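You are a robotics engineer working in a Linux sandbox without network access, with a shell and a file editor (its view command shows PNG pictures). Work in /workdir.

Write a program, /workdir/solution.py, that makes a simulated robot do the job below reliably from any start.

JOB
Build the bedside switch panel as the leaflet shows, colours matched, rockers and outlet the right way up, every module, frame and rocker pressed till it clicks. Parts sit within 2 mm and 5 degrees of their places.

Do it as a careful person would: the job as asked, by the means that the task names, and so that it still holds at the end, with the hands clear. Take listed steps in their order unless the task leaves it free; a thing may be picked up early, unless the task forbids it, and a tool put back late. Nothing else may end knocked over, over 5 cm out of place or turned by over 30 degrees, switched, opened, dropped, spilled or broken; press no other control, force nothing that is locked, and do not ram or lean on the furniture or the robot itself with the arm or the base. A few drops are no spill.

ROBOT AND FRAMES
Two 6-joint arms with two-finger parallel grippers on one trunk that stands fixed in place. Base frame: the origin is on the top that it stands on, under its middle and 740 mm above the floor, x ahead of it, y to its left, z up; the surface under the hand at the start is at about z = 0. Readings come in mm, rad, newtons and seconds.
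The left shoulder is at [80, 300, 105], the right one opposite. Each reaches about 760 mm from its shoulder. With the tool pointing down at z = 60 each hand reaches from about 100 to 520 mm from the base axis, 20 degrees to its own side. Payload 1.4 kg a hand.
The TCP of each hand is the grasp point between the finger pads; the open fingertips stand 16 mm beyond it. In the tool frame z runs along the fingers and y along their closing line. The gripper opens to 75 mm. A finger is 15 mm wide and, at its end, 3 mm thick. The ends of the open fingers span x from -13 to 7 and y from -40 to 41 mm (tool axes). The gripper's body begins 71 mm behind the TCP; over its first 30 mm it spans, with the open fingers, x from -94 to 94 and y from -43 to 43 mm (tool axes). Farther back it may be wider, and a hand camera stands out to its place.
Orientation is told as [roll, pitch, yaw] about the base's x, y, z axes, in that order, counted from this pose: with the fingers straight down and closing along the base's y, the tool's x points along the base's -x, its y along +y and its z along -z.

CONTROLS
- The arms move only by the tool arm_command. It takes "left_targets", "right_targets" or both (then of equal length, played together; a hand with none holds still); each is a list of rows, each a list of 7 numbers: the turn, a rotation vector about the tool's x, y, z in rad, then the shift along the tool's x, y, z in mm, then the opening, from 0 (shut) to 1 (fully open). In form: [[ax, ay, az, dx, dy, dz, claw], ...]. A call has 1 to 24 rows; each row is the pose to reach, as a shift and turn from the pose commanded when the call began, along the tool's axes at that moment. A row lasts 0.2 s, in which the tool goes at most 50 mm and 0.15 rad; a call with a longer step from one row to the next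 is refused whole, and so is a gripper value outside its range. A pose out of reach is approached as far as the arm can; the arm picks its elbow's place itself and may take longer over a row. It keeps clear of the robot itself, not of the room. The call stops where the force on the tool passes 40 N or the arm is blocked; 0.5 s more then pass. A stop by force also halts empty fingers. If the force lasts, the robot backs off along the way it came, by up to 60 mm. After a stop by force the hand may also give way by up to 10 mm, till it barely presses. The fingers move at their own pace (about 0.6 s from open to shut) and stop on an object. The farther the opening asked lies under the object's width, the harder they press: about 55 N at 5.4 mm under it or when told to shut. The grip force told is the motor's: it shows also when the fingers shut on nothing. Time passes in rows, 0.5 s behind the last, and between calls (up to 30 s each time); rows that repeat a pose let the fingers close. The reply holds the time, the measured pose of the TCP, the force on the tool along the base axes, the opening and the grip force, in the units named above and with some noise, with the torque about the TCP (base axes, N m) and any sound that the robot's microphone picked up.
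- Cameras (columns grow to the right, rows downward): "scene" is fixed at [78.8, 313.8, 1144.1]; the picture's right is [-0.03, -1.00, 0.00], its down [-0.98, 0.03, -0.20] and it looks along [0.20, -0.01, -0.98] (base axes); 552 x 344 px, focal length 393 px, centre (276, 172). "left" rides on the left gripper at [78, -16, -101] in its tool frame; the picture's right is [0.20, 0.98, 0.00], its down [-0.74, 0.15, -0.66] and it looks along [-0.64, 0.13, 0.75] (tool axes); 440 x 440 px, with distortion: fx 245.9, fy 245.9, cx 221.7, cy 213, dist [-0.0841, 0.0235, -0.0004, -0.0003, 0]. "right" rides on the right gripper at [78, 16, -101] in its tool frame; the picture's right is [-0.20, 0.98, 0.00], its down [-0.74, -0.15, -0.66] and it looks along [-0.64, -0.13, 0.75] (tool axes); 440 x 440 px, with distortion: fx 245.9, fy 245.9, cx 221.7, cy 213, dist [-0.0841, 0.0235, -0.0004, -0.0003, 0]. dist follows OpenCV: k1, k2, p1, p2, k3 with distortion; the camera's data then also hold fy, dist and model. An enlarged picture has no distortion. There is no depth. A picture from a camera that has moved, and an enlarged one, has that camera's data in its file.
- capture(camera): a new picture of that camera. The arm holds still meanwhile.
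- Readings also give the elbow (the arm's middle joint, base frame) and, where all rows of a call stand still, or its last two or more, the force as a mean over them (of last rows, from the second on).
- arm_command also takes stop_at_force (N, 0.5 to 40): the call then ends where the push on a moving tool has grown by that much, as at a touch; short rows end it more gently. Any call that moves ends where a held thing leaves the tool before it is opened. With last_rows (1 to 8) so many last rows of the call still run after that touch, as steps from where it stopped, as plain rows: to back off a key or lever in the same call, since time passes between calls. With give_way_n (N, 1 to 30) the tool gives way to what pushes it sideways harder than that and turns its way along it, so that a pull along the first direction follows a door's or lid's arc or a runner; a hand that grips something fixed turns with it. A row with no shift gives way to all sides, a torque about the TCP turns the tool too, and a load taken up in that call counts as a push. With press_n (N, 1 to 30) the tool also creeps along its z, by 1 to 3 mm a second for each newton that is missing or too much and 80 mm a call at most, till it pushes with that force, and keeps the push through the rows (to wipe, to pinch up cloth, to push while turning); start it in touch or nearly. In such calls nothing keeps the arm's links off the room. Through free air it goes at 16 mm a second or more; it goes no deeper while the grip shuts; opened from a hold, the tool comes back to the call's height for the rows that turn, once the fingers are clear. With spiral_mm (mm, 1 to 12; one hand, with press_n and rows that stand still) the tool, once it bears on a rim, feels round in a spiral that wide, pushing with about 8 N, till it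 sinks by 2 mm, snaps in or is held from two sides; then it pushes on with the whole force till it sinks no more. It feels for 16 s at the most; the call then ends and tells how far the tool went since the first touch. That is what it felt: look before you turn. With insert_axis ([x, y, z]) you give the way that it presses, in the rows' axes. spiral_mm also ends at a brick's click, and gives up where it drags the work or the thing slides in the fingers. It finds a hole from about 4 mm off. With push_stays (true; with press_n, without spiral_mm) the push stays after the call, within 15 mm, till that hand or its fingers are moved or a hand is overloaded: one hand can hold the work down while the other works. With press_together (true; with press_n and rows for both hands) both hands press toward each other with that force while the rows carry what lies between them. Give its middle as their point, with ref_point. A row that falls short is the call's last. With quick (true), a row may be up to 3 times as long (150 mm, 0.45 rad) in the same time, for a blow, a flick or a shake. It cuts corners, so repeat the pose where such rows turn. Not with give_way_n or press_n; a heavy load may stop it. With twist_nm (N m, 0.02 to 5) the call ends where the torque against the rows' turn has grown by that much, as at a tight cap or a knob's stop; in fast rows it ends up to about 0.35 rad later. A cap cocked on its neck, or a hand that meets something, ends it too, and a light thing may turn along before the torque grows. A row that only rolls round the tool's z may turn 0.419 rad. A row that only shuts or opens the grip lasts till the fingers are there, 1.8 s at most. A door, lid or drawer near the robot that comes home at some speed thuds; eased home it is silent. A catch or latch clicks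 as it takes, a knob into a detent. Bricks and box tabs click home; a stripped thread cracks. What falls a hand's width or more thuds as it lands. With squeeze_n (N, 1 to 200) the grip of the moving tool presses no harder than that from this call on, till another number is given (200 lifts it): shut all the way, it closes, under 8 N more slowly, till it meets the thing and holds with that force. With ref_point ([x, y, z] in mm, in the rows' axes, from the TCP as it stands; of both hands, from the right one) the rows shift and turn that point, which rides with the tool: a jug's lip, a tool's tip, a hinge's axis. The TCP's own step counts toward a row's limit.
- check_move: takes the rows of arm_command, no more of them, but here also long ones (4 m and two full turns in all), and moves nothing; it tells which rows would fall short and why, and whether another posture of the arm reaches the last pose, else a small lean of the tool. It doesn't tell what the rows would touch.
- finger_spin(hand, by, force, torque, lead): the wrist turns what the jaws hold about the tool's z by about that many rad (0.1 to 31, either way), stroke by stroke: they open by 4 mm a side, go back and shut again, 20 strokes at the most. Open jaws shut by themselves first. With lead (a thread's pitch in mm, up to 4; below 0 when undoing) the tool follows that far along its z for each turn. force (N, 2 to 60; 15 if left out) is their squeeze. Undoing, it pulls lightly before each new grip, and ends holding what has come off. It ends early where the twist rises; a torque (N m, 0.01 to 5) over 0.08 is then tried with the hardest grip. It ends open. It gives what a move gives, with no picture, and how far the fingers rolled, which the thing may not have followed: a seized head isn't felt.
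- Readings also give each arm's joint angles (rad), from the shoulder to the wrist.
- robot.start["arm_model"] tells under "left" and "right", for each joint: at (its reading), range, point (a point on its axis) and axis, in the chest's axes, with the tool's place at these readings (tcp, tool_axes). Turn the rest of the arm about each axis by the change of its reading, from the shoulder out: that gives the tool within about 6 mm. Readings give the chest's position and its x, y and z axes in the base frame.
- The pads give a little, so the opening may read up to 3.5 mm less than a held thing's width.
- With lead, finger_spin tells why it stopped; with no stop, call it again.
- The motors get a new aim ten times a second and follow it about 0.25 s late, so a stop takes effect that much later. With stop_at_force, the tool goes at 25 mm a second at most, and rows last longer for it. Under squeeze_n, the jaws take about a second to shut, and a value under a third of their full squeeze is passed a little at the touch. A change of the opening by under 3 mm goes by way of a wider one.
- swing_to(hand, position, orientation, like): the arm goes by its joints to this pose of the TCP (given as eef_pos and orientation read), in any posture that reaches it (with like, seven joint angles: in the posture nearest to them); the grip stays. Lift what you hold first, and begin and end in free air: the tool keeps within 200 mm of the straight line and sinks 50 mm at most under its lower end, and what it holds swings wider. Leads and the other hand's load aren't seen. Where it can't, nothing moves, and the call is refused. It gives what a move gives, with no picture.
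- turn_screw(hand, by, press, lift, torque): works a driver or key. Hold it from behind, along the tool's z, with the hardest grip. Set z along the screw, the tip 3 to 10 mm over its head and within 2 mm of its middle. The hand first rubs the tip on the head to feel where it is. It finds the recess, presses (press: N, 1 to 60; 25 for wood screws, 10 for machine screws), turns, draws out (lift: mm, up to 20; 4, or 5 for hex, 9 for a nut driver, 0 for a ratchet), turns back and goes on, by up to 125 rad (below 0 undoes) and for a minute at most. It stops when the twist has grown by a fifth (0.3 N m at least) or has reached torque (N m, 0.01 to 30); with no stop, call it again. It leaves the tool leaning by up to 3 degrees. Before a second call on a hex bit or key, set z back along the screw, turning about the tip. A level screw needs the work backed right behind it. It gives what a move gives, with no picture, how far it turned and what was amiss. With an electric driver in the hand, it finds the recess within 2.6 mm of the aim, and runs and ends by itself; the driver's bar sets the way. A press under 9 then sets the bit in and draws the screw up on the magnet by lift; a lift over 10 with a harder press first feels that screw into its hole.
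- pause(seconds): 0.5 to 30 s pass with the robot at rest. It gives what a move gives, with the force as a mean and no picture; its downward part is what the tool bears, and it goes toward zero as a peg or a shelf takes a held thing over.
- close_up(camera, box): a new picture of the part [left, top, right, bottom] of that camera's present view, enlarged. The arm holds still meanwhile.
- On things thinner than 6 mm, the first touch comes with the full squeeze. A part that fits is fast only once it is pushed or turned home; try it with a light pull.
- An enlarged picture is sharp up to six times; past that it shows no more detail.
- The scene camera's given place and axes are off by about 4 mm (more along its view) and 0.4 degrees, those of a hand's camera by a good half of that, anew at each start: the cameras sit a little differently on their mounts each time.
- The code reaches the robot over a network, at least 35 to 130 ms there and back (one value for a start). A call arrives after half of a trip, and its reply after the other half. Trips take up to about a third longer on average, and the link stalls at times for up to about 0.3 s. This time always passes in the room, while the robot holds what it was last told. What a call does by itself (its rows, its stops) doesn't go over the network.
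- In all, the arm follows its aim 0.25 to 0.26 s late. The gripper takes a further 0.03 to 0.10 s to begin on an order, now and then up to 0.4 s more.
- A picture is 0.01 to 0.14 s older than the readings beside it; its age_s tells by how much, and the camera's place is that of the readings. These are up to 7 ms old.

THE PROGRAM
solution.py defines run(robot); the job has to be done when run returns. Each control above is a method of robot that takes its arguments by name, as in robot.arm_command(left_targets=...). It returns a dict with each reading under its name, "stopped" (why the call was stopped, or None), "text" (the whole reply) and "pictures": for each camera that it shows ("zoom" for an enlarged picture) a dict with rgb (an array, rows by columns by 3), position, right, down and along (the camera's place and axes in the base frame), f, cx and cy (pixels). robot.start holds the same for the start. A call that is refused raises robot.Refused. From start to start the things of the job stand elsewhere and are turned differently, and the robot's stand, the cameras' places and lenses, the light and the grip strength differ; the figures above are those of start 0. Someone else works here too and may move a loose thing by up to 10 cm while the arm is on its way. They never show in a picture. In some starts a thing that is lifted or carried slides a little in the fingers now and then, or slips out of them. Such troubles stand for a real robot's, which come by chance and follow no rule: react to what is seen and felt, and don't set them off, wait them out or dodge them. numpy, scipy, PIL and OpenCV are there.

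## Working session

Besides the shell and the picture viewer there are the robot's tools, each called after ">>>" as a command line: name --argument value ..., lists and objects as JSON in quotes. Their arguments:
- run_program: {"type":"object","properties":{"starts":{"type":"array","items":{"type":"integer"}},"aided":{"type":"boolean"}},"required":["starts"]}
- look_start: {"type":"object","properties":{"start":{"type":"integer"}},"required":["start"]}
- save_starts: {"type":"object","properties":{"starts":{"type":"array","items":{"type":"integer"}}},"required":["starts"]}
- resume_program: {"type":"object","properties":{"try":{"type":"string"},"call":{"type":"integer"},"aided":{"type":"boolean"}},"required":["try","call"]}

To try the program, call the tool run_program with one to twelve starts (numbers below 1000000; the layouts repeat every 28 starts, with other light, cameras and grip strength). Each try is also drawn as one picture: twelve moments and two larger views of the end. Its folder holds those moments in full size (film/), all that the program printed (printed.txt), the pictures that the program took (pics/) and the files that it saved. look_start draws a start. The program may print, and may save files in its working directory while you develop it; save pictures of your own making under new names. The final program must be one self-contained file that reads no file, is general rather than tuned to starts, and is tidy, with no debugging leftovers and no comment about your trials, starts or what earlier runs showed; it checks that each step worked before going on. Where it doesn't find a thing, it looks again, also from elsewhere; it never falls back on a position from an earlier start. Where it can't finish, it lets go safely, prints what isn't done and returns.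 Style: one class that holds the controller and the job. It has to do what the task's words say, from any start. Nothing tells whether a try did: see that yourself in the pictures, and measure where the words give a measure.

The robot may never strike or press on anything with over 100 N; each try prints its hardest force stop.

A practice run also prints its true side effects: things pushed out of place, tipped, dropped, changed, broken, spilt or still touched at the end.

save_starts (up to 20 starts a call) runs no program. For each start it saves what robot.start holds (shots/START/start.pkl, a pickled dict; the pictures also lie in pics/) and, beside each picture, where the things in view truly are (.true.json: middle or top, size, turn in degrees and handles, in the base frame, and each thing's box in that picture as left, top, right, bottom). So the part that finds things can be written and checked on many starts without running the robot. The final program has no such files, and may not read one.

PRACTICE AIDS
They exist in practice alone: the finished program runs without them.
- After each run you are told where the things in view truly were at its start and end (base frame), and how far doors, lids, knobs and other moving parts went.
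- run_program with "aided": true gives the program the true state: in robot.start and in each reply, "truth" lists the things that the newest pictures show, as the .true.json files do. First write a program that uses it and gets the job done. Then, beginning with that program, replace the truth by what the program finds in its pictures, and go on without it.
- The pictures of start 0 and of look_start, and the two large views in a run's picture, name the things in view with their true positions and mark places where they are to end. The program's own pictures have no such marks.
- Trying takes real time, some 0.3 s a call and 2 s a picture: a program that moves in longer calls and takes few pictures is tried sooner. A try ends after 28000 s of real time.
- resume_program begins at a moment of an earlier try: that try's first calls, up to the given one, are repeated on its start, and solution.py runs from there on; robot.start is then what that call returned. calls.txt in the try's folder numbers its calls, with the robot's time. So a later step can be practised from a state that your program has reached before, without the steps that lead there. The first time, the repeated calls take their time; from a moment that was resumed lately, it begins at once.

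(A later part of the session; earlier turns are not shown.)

```bash
cd /workdir && cat src/p3*
```

```text
# ------------------------------------------------------------------------------------------ vision

def camera_pose(picture):
    axes = np.array([picture["right"], picture["down"], picture["along"]], float).T
    return pose(Rotation.from_matrix(axes).as_matrix(), picture["position"])


def make_view(picture, T):
    """A picture with its lens data, taken from pose T."""
    rgb = np.asarray(picture["rgb"], np.float32)
    return Record(T=T, f=picture["f"], centre=np.array([picture["cx"], picture["cy"]]) - 0.5,
                  k=np.array(picture.get("dist", (0, 0)))[:2], rgb=rgb,
                  image=cv2.GaussianBlur(rgb, (0, 0), 0.7), size=np.array(rgb.shape[1::-1]))


def project(view, points):
    X = (points - view.T[:3, 3]) @ view.T[:3, :3]
    x = X[..., :2] / np.maximum(X[..., 2:], 1)
    r2 = np.minimum((x * x).sum(axis=-1, keepdims=True), 3)
    return x * (1 + view.k[0] * r2 + view.k[1] * r2 * r2) * view.f + view.centre


def within(view, pixels, border):
    return ((pixels > border) & (pixels < view.size - 1 - border)).all(axis=-1)


def sample(image, pixels):
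    maps = pixels.astype(np.float32).reshape(len(pixels), -1, 2)
    values = cv2.remap(image, maps[..., 0], maps[..., 1], cv2.INTER_LINEAR, borderMode=cv2.BORDER_REPLICATE)
    return values.reshape(pixels.shape[:-1] + image.shape[2:])


def thinned(items, limit):
    return items[np.linspace(0, len(items) - 1, limit).astype(int)] if len(items) > limit else items


def visible_edges(view, model, T, others, limit):
    """The model's edge points that should show, the way across each, the colour step there, their length."""
    scene, eye = joined([(model, T)] + others), view.T[:3, 3]
    points = apply(T, model.points)
    inside = np.flatnonzero(within(view, project(view, points), 4))
    index = thinned(inside, 4 * limit)
    spacing = len(inside) / max(len(index), 1)
    index = index[cast(scene, eye, points[index])[0] > norm(points[index] - eye, axis=1) - 0.3]
    points, tangents = points[index], model.tangents[index] @ T[:3, :3].T
    rays = unit(points - eye)
    across = unit(np.cross(tangents, rays))
    depth_a, colour_a, normal_a = cast(scene, eye, points + 0.4 * across)
    depth_b, colour_b, normal_b = cast(scene, eye, points - 0.4 * across)
    real = (colour_a != colour_b) | ((normal_a * normal_b).sum(axis=1) < 0.9) | (np.abs(depth_a - depth_b) > 5)
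    real &= np.abs((tangents * rays).sum(axis=1)) < 0.95
    keep = thinned(np.flatnonzero(real), limit)
    return index[keep], across[keep], LOG_COLOURS[colour_a[keep]] - LOG_COLOURS[colour_b[keep]], real.sum() * spacing


def edge_candidates(view, pixels, normals, contrast, reach):
    """Offsets and weights of the likeliest edges along each normal, given the colour step expected."""
    steps = np.arange(-reach - 1, reach + 1.01, 0.5)
    sideways = np.array([-1.5, 0, 1.5])[:, None] * np.c_[-normals[:, 1], normals[:, 0]][:, None, None]
    colour = sample(view.image, (pixels[:, None] + steps[:, None] * normals[:, None])[:, :, None] + sideways)
    colour = colour.mean(axis=2)
    change = (colour[:, 4:] - colour[:, :-4]) / (cv2.blur(colour, (13, 1)) + 14)[:, 2:-2]
    light, light_step = change.mean(axis=2), contrast.mean(axis=1, keepdims=True)
    hue_step = contrast - light_step
    trust = np.clip(norm(hue_step, axis=1, keepdims=True) / 0.35, 0, 1)
    hue = ((change - light[..., None]) * unit(hue_step)[:, None]).sum(axis=2)
    contrary = (light * light_step < 0) & (np.abs(light_step) > 0.9)
    strength = np.maximum(np.abs(light) * np.where(contrary, 0.15, 1 - 0.6 * trust) + 2 * trust * hue, 0)
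    sharp = np.maximum(strength - 0.5 * cv2.blur(strength, (17, 1)), 0)[:, 1:-1]
    before, here, after = strength[:, :-2], strength[:, 1:-1], strength[:, 2:]
    weights = ((here > before) & (here >= after)) * sharp ** 2 / (sharp ** 2 + 0.05 ** 2)
    weights *= 0.6 + 0.4 * sharp / (sharp + 0.25)
    offsets = steps[3:-3] + 0.25 * np.clip((before - after) / np.minimum(before - 2 * here + after, -1e-9), -2, 2)
    best = np.argsort(-weights, axis=1)[:, :8]
    return np.take_along_axis(offsets, best, axis=1), np.take_along_axis(weights, best, axis=1)


def fit(view, model, guess, covariance, others=(), rounds=3, limit=500):
    """Lays a shape's edges on those in the picture, starting from an uncertain guess of its pose.

    Gives the pose, its covariance, and a score: about the share of the edges that were found.
    """
    T, prior, doubt, random = guess, inv(covariance), covariance, np.random.default_rng(0)
    for stage in range(rounds):
        index, across, contrast, length = visible_edges(view, model, T, list(others), limit)
        if len(index) < 15:
            return Record(T=guess, covariance=covariance, score=0.0, length=0.0)
        points = apply(T, model.points[index] + model.insets[index])
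        pixels = project(view, points)
        along = unit(project(view, points + 0.2 * model.tangents[index] @ T[:3, :3].T) - pixels)
        normals = np.c_[-along[:, 1], along[:, 0]]
        normals *= np.sign(((project(view, points + 0.2 * across) - pixels) * normals).sum(axis=1))[:, None]
        slope = np.stack([((project(view, points + 0.1 * e) - pixels) * normals).sum(axis=1) / 0.1
                          for e in np.eye(3)], axis=1)
        J = np.c_[slope, np.cross(points - T[:3, 3], slope)]
        scatter = np.sqrt(((J @ doubt) * J).sum(axis=1))
        reach = int(np.clip(2.5 * np.percentile(scatter, 80) + 3, 5, 60))
        offsets, weights = edge_candidates(view, pixels, normals, contrast, reach)
        steps, widths = np.zeros((1, 6)), (1.2, 1.0, 0.8, 0.8, 0.8)
        if stage < rounds - 1:
            width = max(1.2, 0.3 * np.median(scatter))
            steps = np.r_[steps, random.multivariate_normal(np.zeros(6), doubt, 300 if stage else 1500)]
            grid = np.arange(-reach, reach + 0.01, 0.5)
            field = (weights[:, None] * np.exp(-0.5 * ((grid[:, None] - offsets[:, None]) / width) ** 2)).max(axis=2)
            cells = np.rint((J @ steps.T + reach) * 2).astype(int).clip(0, len(grid) - 1)
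            steps = steps[np.argsort(-np.take_along_axis(field, cells, axis=1).sum(axis=0))[:4 if stage else 12]]
            widths = np.r_[np.geomspace(1.5 * width, 0.8, 8), 0.8, 0.8]
        pull, share, results = gap(T, guess), min(1.0, 40 / len(index)), []
        for step in steps:
            for width in widths:
                match = weights * np.exp(-0.5 * ((offsets - (J @ step)[:, None]) / width) ** 2)
                vote = match / (match.sum(axis=1, keepdims=True) + 0.12) * share / width ** 2
                information = (J.T * vote.sum(axis=1)) @ J
                step = np.linalg.solve(information + prior, J.T @ (vote * offsets).sum(axis=1) + prior @ pull)
            found = match.max(axis=1)
            results.append((found.mean() - 0.004 * (step - pull) @ prior @ (step - pull), step, information, found))
        _, step, information, found = max(results, key=lambda result: result[0])
        T, doubt = nudge(T, step), inv(prior + information * (0.3 if stage else 0.02))
    return Record(T=T, covariance=inv(prior + information), score=found.mean(), length=length, found=found,
                  pixels=pixels + normals * (J @ step)[:, None])


def hidden_by(view, solids):
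    """A mask of the pixels that these convex solids may cover."""
    mask = np.zeros(view.size[::-1], np.float32)
    for solid in solids:
        outline = cv2.convexHull(np.rint(project(view, solid.corners)).astype(np.int32))
        cv2.fillConvexPoly(mask, outline, 1.0)
        cv2.polylines(mask, [outline], True, 1.0, int(view.f / 25))
    return mask


def in_sight(view, points):
    """Which points show in the picture, clear of the hand."""
    ahead = (points - view.T[:3, 3]) @ view.T[:3, 2] > 1
    pixels = project(view, points)
    return ahead & within(view, pixels, 1) & (sample(view.hidden, pixels) < 0.5)


def features(rgb):
    """Redness, blueness and brightness, all as logarithms."""
    logs = np.log(np.asarray(rgb, np.float32) + 8)
    return np.stack([logs[..., 0] - logs[..., 1], logs[..., 2] - logs[..., 1], logs.mean(axis=-1)], axis=-1)


def tones(view):
    """For each pixel, how well each material explains its colour next to that of the wood around."""
    seen, wood = features(cv2.GaussianBlur(view.rgb, (0, 0), 0.5)), features(COLOURS["wood"])
    hue = wood[:2]
    for width in (0.15, 0.1, 0.08, 0.07):
        wooden = np.exp(-0.5 * (((seen[..., :2] - hue) / width) ** 2).sum(axis=2)) * (1 - view.hidden) + 1e-9
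        hue = np.tensordot(wooden, seen[..., :2]) / wooden.sum()
    small = cv2.resize(np.dstack([seen * wooden[..., None], wooden]), None, fx=0.25, fy=0.25,
                       interpolation=cv2.INTER_AREA)
    near = cv2.GaussianBlur(small, (0, 0), 3 * view.f / view.T[2, 3]) + 0.03 * small.mean(axis=(0, 1))
    seen = np.moveaxis(seen - cv2.resize(near[..., :3] / near[..., 3:], tuple(view.size)) + wood, 2, 0).copy()
    misfits = []
    for name, colour in COLOURS.items():
        shades = [features(np.add(colour, paler * np.subtract(COLOURS["white"], colour)))
                  for paler in ((0, 0.15, 0.3) if name in SLOTS or name == "base" else (0,))]
        widths = (0.11, 0.11, {"wood": 0.5, "steel": 1.0}.get(name, 0.3))
        misfits.append(np.min([sum(((seen[k] - shade[k]) / widths[k]) ** 2 for k in range(3)) for shade in shades], 0))
    likely = (1 + (np.array(misfits) - np.min(misfits, axis=0)) / 4) ** -2
    likely[0] = np.maximum(likely[0], 0.6 * likely[MATERIALS.index("black")])
    return likely


def likeness(view, part, T):
    """The correlation between the pattern on a part's face and the picture, were the part at pose T."""
    points = np.concatenate([points for _, points, _ in part.skin])
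    expected = np.concatenate([[list(COLOURS.values())[material]] * len(points) for material, points, _ in part.skin])
    face = (np.abs(points[:, :2]) < np.array(part.size[:2]) / 2 - 2).all(axis=1) & in_sight(view, apply(T, points))
    if face.sum() < 40:
        return 0.0
    seen = sample(view.image, project(view, apply(T, points[face])))
    a, b = (features(rgb) * [2, 2, 1] for rgb in (expected[face], seen))
    a, b = a - a.mean(axis=0), b - b.mean(axis=0)
    return (a * b).sum() / (norm(a) * norm(b) + 1e-6)


def candidates(view, patches, cell, yaws, count, y, reach):
    """The upright poses on the table at which a thing's colours fit the picture best, with their scores."""
    height = np.concatenate([points[:, 2] for material, points, _ in patches if material]).mean()
    xs, ys = np.arange(30, 650, cell), y + np.arange(-reach, reach, cell)
    grid = np.stack(np.meshgrid(xs, ys, height), axis=-1)[:, :, 0]
    half = int(max(norm(points[:, :2], axis=1).max() for _, points, _ in patches) / cell) + 2
    clear = in_sight(view, grid).astype(np.float32)
    left, top, width, length = cv2.boundingRect(cv2.dilate(clear, np.ones((half, half))).astype(np.uint8))
    if not width:
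        return []
    grid, clear = grid[top:top + length, left:left + width], clear[top:top + length, left:left + width]
    maps = [sample(view.tones[material], project(view, grid)) * clear for material, _, _ in patches]
    scores = np.ones((len(yaws),) + clear.shape, np.float32)
    for score, yaw in zip(scores, yaws):
        for likely, (_, points, weight) in zip(maps, patches):
            row, column = np.rint(points @ rz(yaw).T / cell).astype(int).T[[1, 0]] + half
            kernel = np.zeros((2 * half + 1,) * 2, np.float32)
            np.add.at(kernel, (row, column), 1 / len(points))
            fitting, shown = (cv2.filter2D(m, -1, kernel, borderType=cv2.BORDER_CONSTANT) for m in (likely, clear))
            score *= ((fitting + 0.01) / (shown + 0.15)) ** weight
    best, found = scores.max(axis=0), []
    for _ in range(count):
        at = np.unravel_index(best.argmax(), best.shape)
        found.append((best[at], flat(*grid[at][:2], yaws[scores[:, at[0], at[1]].argmax()])))
        best[norm(grid - grid[at], axis=2) < 30] = 0
    return found


def stray_poses(view, part, scene, near, reach, count):
    """The poses, lying any way up on the known scene around a place, in which a part best explains the
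    colours that the scene doesn't. A population of guesses is bred toward them."""
    def cells(points):
        index = np.rint((points[..., :2] - grid[0, 0, :2]) / cell).astype(int).clip(0, len(grid) - 1)
        return index[..., 1], index[..., 0]

    def rate(turns, places):
        """Lowers each guess onto the scene; gives its score."""
        points = part.surface.points @ turns.transpose(0, 2, 1) + places[:, None]
        rise = (relief[cells(points)] - points[..., 2]).max(axis=1)
        places[:, 2] += rise
        rays = points + rise[:, None, None] * UP - eye
        distance, at = norm(rays, axis=2), cells(eye + rays * (near[2] - eye[2]) / rays[..., 2:])
        facing = -((part.surface.normals @ turns.transpose(0, 2, 1)) * rays).sum(axis=2) / distance
        shown = np.maximum(facing, 0) * (distance < depth[at] + 4)
        return ((shown * evidence[(part.surface.materials, *at)]).mean(axis=1)
                - 0.004 * (places[:, 2] - relief[cells(places)]) - 0.1 * (norm(places - near, axis=1) / reach) ** 2)

    def fittest(turns, places, scores, count, apart):
        """The best guesses that differ from each other in place or in the way they lie."""
        scores, chosen = scores.copy(), []
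        while len(chosen) < count and scores.max() > -np.inf:
            k = scores.argmax()
            chosen.append(k)
            alike = np.abs((turns[:, :, 0] * turns[k, :, 0]).sum(axis=1)) > (0.8 if part.kind != "frame" else -1)
            scores[(norm(places - places[k], axis=1) < apart) & (turns[:, 2] @ turns[k, 2] > 0.9) & alike] = -np.inf
        return turns[chosen], places[chosen]

    def shaken(turns, angle):
        steps = random.normal(0, angle, (len(turns), 3)) * random.random((len(turns), 1))
        return Rotation.from_rotvec(steps).as_matrix() @ turns

    cell, eye, random = reach / 80, view.T[:3, 3], np.random.default_rng(0)
    steps = np.arange(-80, 81) * cell
    grid = near + np.stack(np.meshgrid(steps, steps, 0), axis=-1)[:, :, 0]
    depth, behind = np.array([cast(scene, eye, row)[:2] for row in grid]).swapaxes(0, 1)
    relief = np.maximum([1e5 - cast(scene, near * [1, 1, 0] + 1e5 * UP, row)[0] for row in grid], 0)
    relief = cv2.erode(relief, np.ones((3, 3)))
    likely = np.log([sample(tone, project(view, grid)) + 0.03 for tone in view.tones])
    evidence = (likely - np.take_along_axis(likely, behind[None].astype(int), axis=0)) * in_sight(view, grid)
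    evidence[:, [0, -1]] = evidence[:, :, [0, -1]] = 0
    odd = cv2.blur(evidence[np.unique(part.surface.materials)].max(axis=0), (5, 5)).clip(0) ** 2 + 1e-6
    odd *= np.exp(-2 * (norm(grid - near, axis=2) / reach) ** 2)
    rays = unit(grid - eye).reshape(-1, 3)
    ground = eye + rays * np.minimum(depth.ravel(), -eye[2] / rays[:, 2])[:, None] - rays * part.middle[2]
    places = ground[random.choice(odd.size, 3000, p=odd.ravel() / odd.sum())]
    turns = Rotation.from_rotvec(random.uniform(-np.pi, np.pi, (3000, 1)) * UP).as_matrix()
    turns = shaken(turns @ part.stances[random.integers(len(part.stances), size=3000)], 0.4)
    places -= np.einsum("nij,nj->ni", turns, random.choice(part.surface.points, 3000))
    for step in np.geomspace(1, 0.2, 10):
        turns, places = (np.repeat(a, 25, axis=0) for a in fittest(turns, places, rate(turns, places), 40, 15))
        child = np.arange(len(turns)) % 25 > 0
        turns[child] = shaken(turns[child], 0.5 * step)
        places[child] += random.normal(0, 6 * step, (child.sum(), 3))
    return [pose(R, place - R @ part.middle) for R, place in zip(*fittest(turns, places, rate(turns, places), count, 15))]
```

```bash
cd /workdir && cat src/p4*
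```

```text
# -------------------------------------------------------------------------------------- controller

VANTAGE = np.array([0.0, -0.21, 0.01, -0.25, -0.86, 1.83])  # the camera high up, looking down
PARKED = np.array([0.0, -0.45, 0.12, -0.15, 0.0, 0.0])
MAST = np.array([(0, 0, z, 38) for z in range(0, 600, 25)], float)
FEET = [(flat(0, 0), (104, 104, 58))] + [(flat(*ROOT[hand][:2]), (80, 236, 66)) for hand in HANDS]
HOVER = 24.0  # the height over its grasp from which a part is looked at
REGRASP = 4.0  # the effort of putting a part down and taking it up again
FLIP = 10.0  # the same, with a quarter turn onto another face
CRUISE = 88.0  # the height of the hand's lowest point on its way over the kit
HIGH = 190.0  # the same for anywhere else
MARGIN = 55.0  # how far the table is taken to be free beyond the outermost parts
MOST_TROUBLES = 9  # with one part, before the job is given up
DITHER = np.array([1, 1, -1, 1, 1, 1]) * (np.linspace(0.016, 0.001, 20) * (-1) ** np.arange(20))[:, None]
ERRORS = {"left": slice(0, 11), "right": slice(11, 22)}  # each arm's errors in the estimated state
BOX = slice(22, 25)  # the box's x, y and yaw in it


class PanelBuilder:
    """Drives both arms, keeps track of the kit, and builds the panel."""

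    def __init__(self, robot):
        self.robot, self.reply = robot, robot.start
        self.parts, self.bare_box, self.box_found = kit(), box_shape(), False
        self.state = np.r_[np.tile(np.radians([0, 0, 0, 0, 0, 0, 0.12, 0.3, 0, 0, 0]), 2), 0, 0, 0]
        self.doubt = block_diag(*map(arm_doubt, HANDS), np.eye(3))
        self.limits = Record(left=-1000.0, right=1000.0, far=480.0)
        self.active, self.clicked, self.loosened, self.taken_spots = "left", False, [], []
        self.arms, self.random = {}, np.random.default_rng(0)
        for hand in HANDS:
            picture = robot.start["pictures"][hand]
            self.arms[hand] = Record(
                command=None, in_step=False, opening=OPEN, bias=np.zeros(6), load=None,
                shift=None, calibrated=False, parked=False, balks=[],
                lens=make_view(picture, inv(chain(hand, self.posture(hand)).tool) @ camera_pose(picture)))

    # Where the arms are. Postures are joint angles as the motors read them; poses are true ones.

    def posture(self, hand):
        roll, pitch, yaw = self.reply[f"{hand}_orientation"]
        return solve(hand, pose(rz(yaw) @ ry(pitch) @ rx(roll) @ DOWN, self.reply[f"{hand}_eef_pos"]))

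    def width(self, hand):
        return self.reply[f"{hand}_gripper_width"]

    def joint_error(self, hand, q):
        errors = self.state[ERRORS[hand]]
        return errors[:6] + np.r_[0, errors[6:8] * gravity_load(hand, q), 0, 0, 0]

    def true_arm(self, hand, q):
        return chain(hand, q + self.joint_error(hand, q), self.state[ERRORS[hand]][8:])

    def tool(self, hand, q=None):
        return self.true_arm(hand, self.posture(hand) if q is None else q).tool

    def aim(self, hand, T):
        """The posture that puts the tool at T; None if there is none."""
        errors = self.state[ERRORS[hand]]
        q = solve(hand, pose(place=-errors[8:]) @ T)
        if q is None or q[2] < STRAIGHT + 0.2:
            return None
        q = q - self.joint_error(hand, q - errors[:6])
        return q if slack(q) > 0.01 else None

    def reach(self, hand, T, lean=False):
        """As aim, but it must succeed; if need be and allowed, the tool leans outward a little."""
        axis = np.cross(unit((T[:3, 3] - ROOT[hand]) * [1, 1, 0]), UP)
        for angle in (0, 0.03, 0.06, 0.1) if lean else (0,):
            q = self.aim(hand, nudge(T, np.r_[0, 0, 0, angle * axis]))
            if q is not None:
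                return q
        raise RuntimeError(f"the {hand} hand does not reach there")

    # Moving.

    def resync(self, hand):
        """Makes the commanded pose known, by a short swing upward from where the hand is."""
        arm = self.arms[hand]
        arm.command = self.posture(hand) + arm.bias
        q = np.clip(arm.command - [0, 0.05, 0, 0, 0, 0], LOWEST + 0.03, HIGHEST - 0.03)
        T = chain(hand, q).tool
        with suppress(self.robot.Refused):
            self.reply = self.robot.swing_to(
                hand=hand, position=T[:3, 3].tolist(), like=list(self.reply[f"{hand}_joint angles"]),
                orientation=Rotation.from_matrix(T[:3, :3] @ DOWN).as_euler("xyz").tolist())
            arm.command, arm.in_step = q, not self.reply["stopped"]

    def listen(self, hand):
        """A part snaps when it is pressed home, and pops when it comes off again."""
        heard = str(self.reply.get("heard"))
        if "pop" in heard and not self.clicked:
            self.loosened += [part for part in self.parts if part.seated
                              and norm((self.box @ part.seat - self.tool(hand))[:2, 3]) < 100]
        self.clicked = "pop" not in heard and (self.clicked or "snap" in heard or "click" in heard)

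    def targets(self, hand, path):
        """The rows that command these postures."""
        arm = self.arms[hand]
        start = inv(chain(hand, arm.command).tool)
        steps = [gap(np.eye(4), start @ chain(hand, q).tool) for q in path]
        return {f"{hand}_targets": [np.r_[step[3:], step[:3], arm.opening / OPEN].tolist() for step in steps]}

    def balked(self, hand, path, reply):
        """Whether a reply tells that the robot would meet itself on a path; more room is then kept there."""
        row = re.search(r"row (\d+): the arm would meet", reply["text"])
        if row:
            q = path[int(row[1]) - 1]
            distance = self.room(hand, q, self.outline(hand), self.obstacles(hand)).robot
            self.arms[hand].balks.append((q, max(distance, 0) + 6))
        return bool(row)

    def move(self, hand, path, opening=None):
        """Plays a list of postures, each for at least one row."""
        arm = self.arms[hand]
        if not arm.in_step:
            self.resync(hand)
        arm.opening, arm.parked = arm.opening if opening is None else min(opening, OPEN), False
        rows = [arm.command]
        for q in path:
            q = np.clip(q + arm.bias, LOWEST + 0.005, HIGHEST - 0.005)
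            tools = [chain(hand, between).tool for between in np.linspace(rows[-1], q, 5)]
            steps = 4 * np.array([gap(A, B) for A, B in zip(tools, tools[1:])])
            count = max(norm(steps[:, :3], axis=1).max() / 36, norm(steps[:, 3:], axis=1).max() / 0.135)
            rows += list(np.linspace(rows[-1], q, int(count) + 2)[1:])
        for first in range(1, len(rows), 24):
            batch = rows[first:first + 24]
            self.reply, arm.command = self.robot.arm_command(**self.targets(hand, batch)), batch[-1]
            self.listen(hand)
            trouble = self.reply["stopped"] or next((key for key in self.reply if "out of reach" in key), None)
            if trouble:
                self.balked(hand, batch, self.reply)
                arm.in_step = False
                raise RuntimeError(f"{hand} arm: {trouble}")

    def grip(self, hand, opening):
        self.move(hand, [self.arms[hand].command - self.arms[hand].bias] * 4, opening)

    def settle(self, hand, T, tolerance=0.5, rounds=2):
        """Brings the tool exactly to T: a fading tremor frees the joints of their friction."""
        arm, q = self.arms[hand], self.reach(hand, T)
        for _ in range(rounds):
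            self.move(hand, [q, *(q + DITHER), q, q])
            miss = gap(T, self.tool(hand))
            if norm(miss[:3] * [1, 1, 0.4]) < tolerance:
                break
            arm.bias += 0.7 * (q - self.posture(hand))

    def stroke(self, hand, T, heights, forces, point):
        """Takes the tool through heights above T while it bears down on a point with these forces."""
        per_newton = yielding(hand, self.reach(hand, T), point)
        path = [self.reach(hand, lifted(T, height)) + force * per_newton
                for height, force in zip(*np.broadcast_arrays(heights, forces))]
        self.move(hand, path + path[-1:] * 2)

    # Keeping clear.

    def outline(self, hand, opening=0):
        """Balls in the tool frame around the hand, opened at least so far, and around what it holds."""
        arm = self.arms[hand]
        balls = hand_balls(hand, round(max(opening, self.width(hand))))
        return np.r_[balls, np.c_[apply(arm.held, arm.load.corners), np.zeros(8)]] if arm.load else balls

    def cruise(self):
        return max([CRUISE] + [apply(part.pose, part.corners)[:, 2].max() + 20 for part in self.loose()])

    def obstacles(self, hand, parked=False):
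        """Balls around the camera mast and the other arm, as it stands or once it is parked."""
        other = HANDS[hand == "left"]
        arm = self.true_arm(other, PARKED if parked else self.posture(other))
        return np.concatenate([MAST, *arm_balls(arm, hand_balls(other, OPEN))])

    def room(self, hand, q, balls, obstacles, blocks=()):
        """The hand's distances: from the robot, from the blocks, from the sides and the far edge of the
        kit's area, and from the table (height: of all of it; bulk: of all but the fingers)."""
        wrist, upper, fore = arm_balls(self.true_arm(hand, q), balls)
        x, y, z, radius = np.r_[wrist, upper[-1:]].T
        high = z - radius > HIGH - 10
        left = np.where(high, max(self.limits.left, 400), self.limits.left)
        right = np.where(high, min(self.limits.right, -400), self.limits.right)
        side, far = (np.minimum(left - y, y - right) - radius).min(), (self.limits.far + 0.4 * z - x - radius).min()
        as_read = arm_balls(chain(hand, q), balls)
        robot = min(ball_distance(*as_read[:2]), *(block_distance(as_read[0], *foot) for foot in FEET),
                    ball_distance(wrist, upper) + 5, ball_distance(np.r_[wrist, upper], obstacles) - 10,
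                    ball_distance(fore, obstacles))
        robot -= sum(extra * np.exp(-4 * norm(q - balk) ** 2) for balk, extra in self.arms[hand].balks)
        return Record(robot=robot, blocks=min((block_distance(wrist, *block) for block in blocks), default=np.inf),
                      side=side, far=far, least=min(robot, side, far),
                      height=(z - radius).min(), bulk=(z - radius)[radius > 2].min())

    def way_out(self, hand, q, room):
        """Postures that lead from q straight up to cruising height, and then away from what is near."""
        def shifted(step):
            near = solve(hand, pose(place=step) @ chain(hand, path[-1]).tool)
            if near is None or near[2] < STRAIGHT + 0.2:
                near = path[-1] - [0, 0.04, 0, 0, 0, 0]
            return np.clip(near, LOWEST + 0.03, HIGHEST - 0.03)

        path = [q]
        height = self.cruise() if self.limits.right < self.tool(hand, q)[1, 3] < self.limits.left else HIGH
        while room(path[-1]).height < height and len(path) < 15:
            path.append(shifted(UP * min(18, height + 1 - room(path[-1]).height)))
        while room(path[-1]).least < 12 and len(path) < 25:
            best = max(map(shifted, 20 * np.r_[np.eye(3), -np.eye(3)[:2]]), key=lambda near: room(near).least)
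            if room(best).least < room(path[-1]).least + 2:
                break
            path.append(best)
        return path

    def route(self, hand, start, goal, balls):
        """The way up from one posture, and the way across and down to another, bent till it is clear."""
        def room(q):
            return self.room(hand, q, balls, obstacles)

        def lacks(postures):
            return np.array([max(0, wanted - r.least, cruise - 4 - r.height) for r in map(room, postures)])

        def cost(postures, lack):
            return lack.sum() + 20 * (np.diff(postures, axis=0) ** 2).sum()

        obstacles, cruise, random = self.obstacles(hand), self.cruise(), self.random
        out, back = self.way_out(hand, start, room), self.way_out(hand, goal, room)
        wanted = min(10, room(out[-1]).least, room(back[-1]).least) - 2
        path = np.linspace(out[-1], back[-1], int(np.abs(out[-1] - back[-1]).max() / 0.12) + 3)
        lack, along = lacks(path), np.linspace(0, 1, len(path))
        for _ in range(300):
            if lack.max() < 1:
                break
            bump = np.interp(along, (0, along[1:-1][lack[1:-1].argmax()], 1), (0, 1, 0)) ** random.uniform(0.5, 3)
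            change = random.normal(0, [1, 1, 1, 1, 1, 3]) * random.choice([0.03, 0.15]) * (random.random(6) < 0.6)
            trial = np.clip(path + bump[:, None] * change, LOWEST + 0.01, HIGHEST - 0.01)
            trial_lack = lacks(trial)
            if cost(trial, trial_lack) < cost(path, lack):
                path, lack = trial, trial_lack
        if lack.max() > 8:
            raise RuntimeError(f"there is no clear way for the {hand} arm")
        return out[1:], [*path[1:], *back[-2::-1], goal]

    def travel(self, hand, goal, opening=None, depth=0.0):
        """Moves to a posture in free air, once the robot agrees to the way and to going down by a depth there.

        An empty hand may change its opening once it is up.
        """
        if not self.arms[hand].in_step:
            self.resync(hand)
        balls, low = self.outline(hand, opening or 0), solve(hand, lifted(chain(hand, goal).tool, -depth))
        for _ in range(4):
            up, onward = self.route(hand, self.posture(hand), goal, balls)
            path = thinned(np.array(up + onward + ([] if low is None else [low])), 24)
            if not self.balked(hand, path, self.robot.check_move(**self.targets(hand, path))):
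                break
            if min(self.room(hand, q, balls, self.obstacles(hand)).robot for q in path[-2:]) < -2:
                raise RuntimeError("the arm would meet the robot there")
        if opening is not None and up:
            self.move(hand, up)
            up = []
        self.move(hand, up + onward, opening)

    def park(self, hand):
        self.travel(hand, PARKED)
        self.arms[hand].parked = True

    def make_room(self, hand):
        """Hands the work to this arm, and parks the other if it has worked or is over the kit."""
        other = HANDS[hand == "left"]
        over = self.box_found and self.limits.right - 120 < self.tool(other)[1, 3] < self.limits.left + 120
        if not self.arms[other].parked and (over or other == self.active):
            self.park(other)
        self.active = hand
```

```bash
cd /workdir && cat src/p5*
```

```text
    # Looking.

    def lens(self, hand, q):
        """The hand's camera at posture q, without a picture."""
        return Record(**{**vars(self.arms[hand].lens), "T": self.tool(hand, q) @ self.arms[hand].lens.T})

    def look(self, hand, centre=None, radius=None):
        """A picture from the hand's camera; given a centre, a close-up of the ball around it."""
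        arm, q = self.arms[hand], self.posture(hand)
        if centre is None:
            picture = self.robot.capture(camera=hand)["pictures"][hand]
        else:
            lens = self.lens(hand, q)
            half = np.clip(lens.f * radius / norm(centre - lens.T[:3, 3]), 40, lens.size.min() / 2 - 1)
            middle = np.clip(project(lens, centre), half, lens.size - half)
            box = [int(edge) for edge in np.r_[middle - half, middle + half]]
            picture = self.robot.close_up(camera=hand, box=box)["pictures"]["zoom"]
        view = make_view(picture, inv(chain(hand, q).tool) @ camera_pose(picture))
        view.T[:3, 3] += 0 if arm.shift is None else arm.shift
        solids = hand_solids(self.width(hand))
        view.hand, view.mount, view.hand_shape, view.hidden = hand, view.T, shape(solids), hidden_by(view, solids)
        view.close_ups = []
        self.align(view)
        return view

    def enlarged(self, view, points):
        """A close-up that shows these points of the newest view, taken now unless there is one already."""
        for close_up in view.close_ups:
            if in_sight(close_up, points).all():
                return close_up
        middle = points.mean(axis=0)
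        view.close_ups.append(self.look(view.hand, middle, max(0.37 * norm(middle - view.T[:3, 3]), 80)))
        return view.close_ups[-1]

    def align(self, view):
        """Sets the newest view where the present estimate puts the hand."""
        view.tool = self.tool(view.hand)
        view.T, view.fingers = view.tool @ view.mount, [(view.hand_shape, view.tool)]

    def measure_mount(self, hand):
        """Finds from a picture of the open fingers how the camera really sits on the hand."""
        view = self.look(hand, apply(self.tool(hand), (-10, 0, -8)), 68)
        seen = fit(view, view.hand_shape, view.tool, spread(view.tool, 2.2, 0.002), rounds=4)
        if seen.score > 0.3:
            self.arms[hand].shift = -(inv(view.tool) @ seen.T)[:3, 3]

    @property
    def box(self):
        return flat(*self.state[BOX])

    def panel(self):
        """The shape of the box with the parts that have clicked home."""
        return joined([(self.bare_box, np.eye(4))] + [(part.shape, part.seat) for part in self.parts if part.seated])

    def uncertainty(self, view, T, is_box=False):
        """How errors of the state would shift a thing at T as the view shows it, and that shift's covariance."""
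        errors = self.state[ERRORS[view.hand]]
        H = np.zeros((6, len(self.state)))
        H[:, ERRORS[view.hand]] = -sensitivity(view.hand, self.posture(view.hand) + errors[:6], T[:3, 3] - errors[8:])
        H[[0, 1, 5], BOX] = np.eye(3) * is_box
        return H, H @ self.doubt @ H.T + spread(T, 1.0, 0.006, view.tool[:3, 3])

    def learn(self, view, seen):
        """Refines the estimate of the box and of the arm's errors from a fit; gives the box as seen."""
        H, covariance = self.uncertainty(view, self.box, is_box=True)
        gain, in_hand = self.doubt @ H.T @ inv(covariance + seen.covariance), inv(view.tool) @ seen.T
        self.state += gain @ gap(self.box, seen.T)
        self.doubt -= gain @ H @ self.doubt
        self.arms[view.hand].calibrated = True
        self.align(view)
        for part in self.parts:
            self.update_pose(part)
        return view.tool @ in_hand

    def sight_box(self, view, others=()):
        """Measures the box where it is expected; None if it doesn't show there."""
        self.doubt[BOX, BOX] += np.diag([1.0, 1.0, 0.004]) ** 2
        covariance = self.uncertainty(view, self.box, is_box=True)[1]
        seen = fit(view, self.panel(), self.box, covariance, [*view.fingers, *others], rounds=4)
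        return self.learn(view, seen) if seen.score > 0.42 and seen.length > 450 else None

    def find_box(self, view):
        """Searches a whole picture for the box."""
        model, yaws = self.panel(), np.arange(-np.pi, 0, 0.09)
        guesses = candidates(view, skin(model, BOX_SIZE, 3.0, 0.05), 6, yaws, 3, view.T[1, 3], 520)
        fits = [fit(view, model, T, spread(T, (18, 6, 6), (0.03, 0.03, 0.05)), view.fingers, rounds=4, limit=300)
                for _, guess in guesses for T in (guess, guess @ flat(0, 0, np.pi))]
        fits = [seen for seen in fits if seen.score > 0.45 and seen.length > 700]
        if fits:
            best = max(fits, key=lambda seen: seen.score)
            self.state[BOX] = *best.T[:2, 3], yaw_of(best.T)
            self.doubt[BOX, :] = self.doubt[:, BOX] = 0
            self.doubt[BOX, BOX] = np.diag([100, 100, 0.3]) ** 2
            self.box_found = True
            self.learn(view, best)

    def surroundings(self, part, near, reach):
        """The shapes and poses of the known things around a place, but for this part."""
        things = [(other.shape, other.pose) for other in self.loose()
                  if other is not part and norm(other.pose[:2, 3] - near[:2]) < reach + other.size[1] / 2]
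        by_box = block_distance(np.array([(*near[:2], 5, reach)]), self.box, BOX_SIZE) < 0
        return things + [(self.panel(), self.box)] * int(by_box)

    def recognise(self, view, part, guess, shift, turn, lean=0.003):
        """Measures a part that lies near the guess, give or take a shift, a turn and a lean; None if it doesn't."""
        def rated(seen):
            """A frame's hole shows what it lies on, and only a part's face has a pattern to go by."""
            seen.patterned = seen.T[2, 2] > 0.7 and (part.kind != "frame" or lean < 0.01)
            seen.alike = likeness(view, part, seen.T) if seen.patterned else 0.5
            seen.merit = 2 * seen.score + seen.alike
            return seen

        middle = apply(guess, part.middle)
        others = view.fingers + self.surroundings(part, middle, 70)
        own = spread(pose(place=guess[:3, 3]), (shift, shift, 0.3 + 30 * lean), (lean, lean, turn), middle)
        first = rated(fit(view, part.shape, guess, self.uncertainty(view, guess)[1] + own, others, limit=300))
        turned = [first.T @ flat(0, 0, k * QUARTER) for k in range(1, 4 // len(part.turns)) if first.patterned]
        seen = max([first] + [rated(fit(view, part.shape, T, spread(T, 1.5, 0.02), others, limit=300))
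                              for T in turned if likeness(view, part, T) > 0.25], key=lambda seen: seen.merit)
        rivals = [likeness(view, other, seen.T) for other in self.parts if seen.patterned and other.size == part.size]
        if seen.score < 0.4 or seen.merit < 1.3 or seen.alike < max([0.3] + rivals) - 0.02:
            return None
        level = seen.T[2, 2] > 0.995 and seen.T[2, 3] < 9
        return Record(part=part, merit=seen.merit, hand=view.hand, q=self.posture(view.hand), level=level,
                      eye=view.mount[:3, 3], T=inv(view.tool) @ seen.T, seen=seen.T)

    def note(self, sighting):
        """Takes a sighting as a part's pose; it may show that the part lies in its place in the box."""
        part = sighting.part
        part.placed, part.box = self.in_place(part, inv(self.box) @ sighting.seen), None
        part.pose, part.sighting = None, None if part.placed else sighting
        self.update_pose(part)

    def in_place(self, part, T):
        misses = [gap(part.seat @ flat(0, 0, turn * QUARTER), T) for turn in part.turns]
        return any(norm(miss[:2]) < 2.5 and miss[2] < part.rim - 2 and norm(miss[3:]) < 0.12 for miss in misses)

    def lose(self, part, near):
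        part.last_seen, part.pose, part.sighting, part.placed = near, None, None, False

    def update_pose(self, part):
        """Puts a part where it was last seen; one that stands on the table is put on it along that line of sight."""
        if part.sighting:
            tool = self.tool(part.sighting.hand, part.sighting.q)
            eye, T = apply(tool, part.sighting.eye), tool @ part.sighting.T
            ray = apply(T, part.face * UP) - eye
            part.pose = flat(*(eye + ray * (part.face - eye[2]) / ray[2])[:2], yaw_of(T)) if part.sighting.level else T

    def loose(self):
        return [part for part in self.parts if part.pose is not None]

    def blocks(self, but=None):
        """The poses and sizes of what stands on the table."""
        box = [(self.box, (*BOX_SIZE[:2], 20)), (self.box, (347, 89, PLATE))]
        box += [(self.box @ part.seat, part.size) for part in self.parts if part.seated]
        return box + [(part.pose, part.size) for part in self.loose() if part is not but] + self.taken_spots

    def occupied(self, T):
        return any(block_distance(np.array([[*T[:2, 3], 5, 8]]), *block) < 0 for block in self.blocks())

    def scan(self, view):
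        """Searches a whole picture for missing parts that stand on the table, and checks each find in a close-up."""
        missing = [part for part in self.parts if part.pose is None and not part.placed]
        frames = [part for part in missing if part.kind == "frame"]
        sightings = []
        for part in [part for part in missing if part.kind != "frame"] + frames[:1]:
            yaws = np.arange(0, 2 * np.pi / len(part.turns), np.pi / 12)
            for score, guess in candidates(view, part.skin, 3, yaws, 6, self.box[1, 3], 440):
                corners = apply(guess, np.c_[rect(0, 0, *np.add(part.size[:2], 10)), np.full(4, part.face)])
                if score > 0.42 and not self.occupied(guess) and in_sight(view, corners).all():
                    sightings.append(self.recognise(self.enlarged(view, corners), part, guess, 4, 0.15))
        for sighting in sorted(filter(None, sightings), key=lambda sighting: -sighting.merit):
            if sighting.part.kind == "frame":
                sighting.part = next((frame for frame in frames if frame.pose is None), frames[0])
            if sighting.part.pose is None and not self.occupied(sighting.seen):
                self.note(sighting)

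    def hunt(self, view, part, near, reach):
        """Searches a whole picture for a part that may lie any way up around a place; None if it doesn't show."""
        scene = joined([(self.bare_box, lifted(self.box, -100))] + self.surroundings(part, near, 1.5 * reach))
        sightings = [self.recognise(self.enlarged(view, apply(guess, part.corners)), part, guess, 4, 0.12, 0.12)
                     for guess in stray_poses(view, part, scene, near, reach, 6)
                     if in_sight(view, apply(guess, part.corners)).mean() > 0.7]
        return max(filter(None, sightings), key=lambda sighting: sighting.merit, default=None)

    def vantage(self, hands, cells, weights):
        """The high posture from which one of these hands sees the most of the weighted cells."""
        options = []
        for hand in hands:
            balls, obstacles = self.outline(hand, OPEN), self.obstacles(hand, parked=True)
            for side, turn, pitch in product((1, -1), np.arange(-1.2, 1.3, 0.2), (0, 0.16)):
                q = VANTAGE * [1, 1, 1, 1, side, side] + [turn + self.random.uniform(-0.1, 0.1), 0, pitch, pitch, 0, 0]
                if self.room(hand, q, balls, obstacles).least > 10:
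                    lens = self.lens(hand, q)
                    pixels = project(lens, cells)
                    shown = within(lens, pixels, 25) & (pixels[:, 1] < 170 + 0.5 * np.abs(pixels[:, 0] - 220))
                    shown &= norm(cells[:, :2] - lens.T[:2, 3], axis=1) < 360
                    gain = (weights * shown).sum() * (1.0 if hand == self.active else 0.6)
                    options.append((gain, hand, q, shown))
        return max(options, key=lambda option: option[0])[1:]

    def overviews(self, count, hands=HANDS, near=None):
        """Whole pictures of the table, or of a place on it, from one high posture after another."""
        cells = np.stack(np.meshgrid(np.arange(50, 610, 25), np.arange(-500, 900, 25), 20), axis=-1).reshape(-1, 3)
        unseen = np.ones(len(cells))
        for _ in range(count):
            if near is not None:
                weights = np.exp(-norm(cells[:, :2] - near[:2], axis=1) / 70)
            elif self.box_found:
                weights = np.abs(cells[:, 1] - self.box[1, 3]) < 400
            else:
                weights = (np.abs(cells[:, 0] - 270) < 100) & (np.abs(cells[:, 1] - 200) < 400)
            hand, q, shown = self.vantage(hands, cells, weights * unseen)
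            unseen[shown] *= 0.15
            arm = self.arms[hand]
            self.make_room(hand)
            self.travel(hand, q, None if arm.load else OPEN if arm.shift is None else 0)
            if arm.shift is None and not arm.load:
                self.measure_mount(hand)
                self.grip(hand, 0)
            view = self.look(hand)
            view.tones = tones(view)
            if not self.box_found or self.sight_box(view) is None:
                self.find_box(view)
            if self.box_found:
                yield view

    def survey(self):
        """Finds the box and the parts."""
        for view in self.overviews(12):
            self.scan(view)
            self.set_limits()
            if len(self.loose()) == len(self.parts):
                break

    def search(self, part):
        """Looks for a part around the place where it was last seen, and then all over the table."""
        if part.last_seen is not None:
            for tries, view in enumerate(self.overviews(4, near=part.last_seen)):
                sighting = self.hunt(view, part, part.last_seen, 150 + 20 * tries)
                if sighting:
                    return self.note(sighting)
        for view in self.overviews(10):
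            self.scan(view)
            if part.pose is not None:
                return None
        raise RuntimeError("it is nowhere to be seen")

    def set_limits(self):
        """The hands keep to the area that the kit takes up, as nothing else is known to be free."""
        y = [part.pose[1, 3] for part in self.loose()] + [self.box[1, 3] - 250, self.box[1, 3] + 250]
        x = [part.pose[0, 3] for part in self.loose() if part.kind == "frame"] + [self.box[0, 3] + 150]
        self.limits = Record(left=max(y) + MARGIN, right=min(y) - MARGIN, far=max(x) + 48)
```

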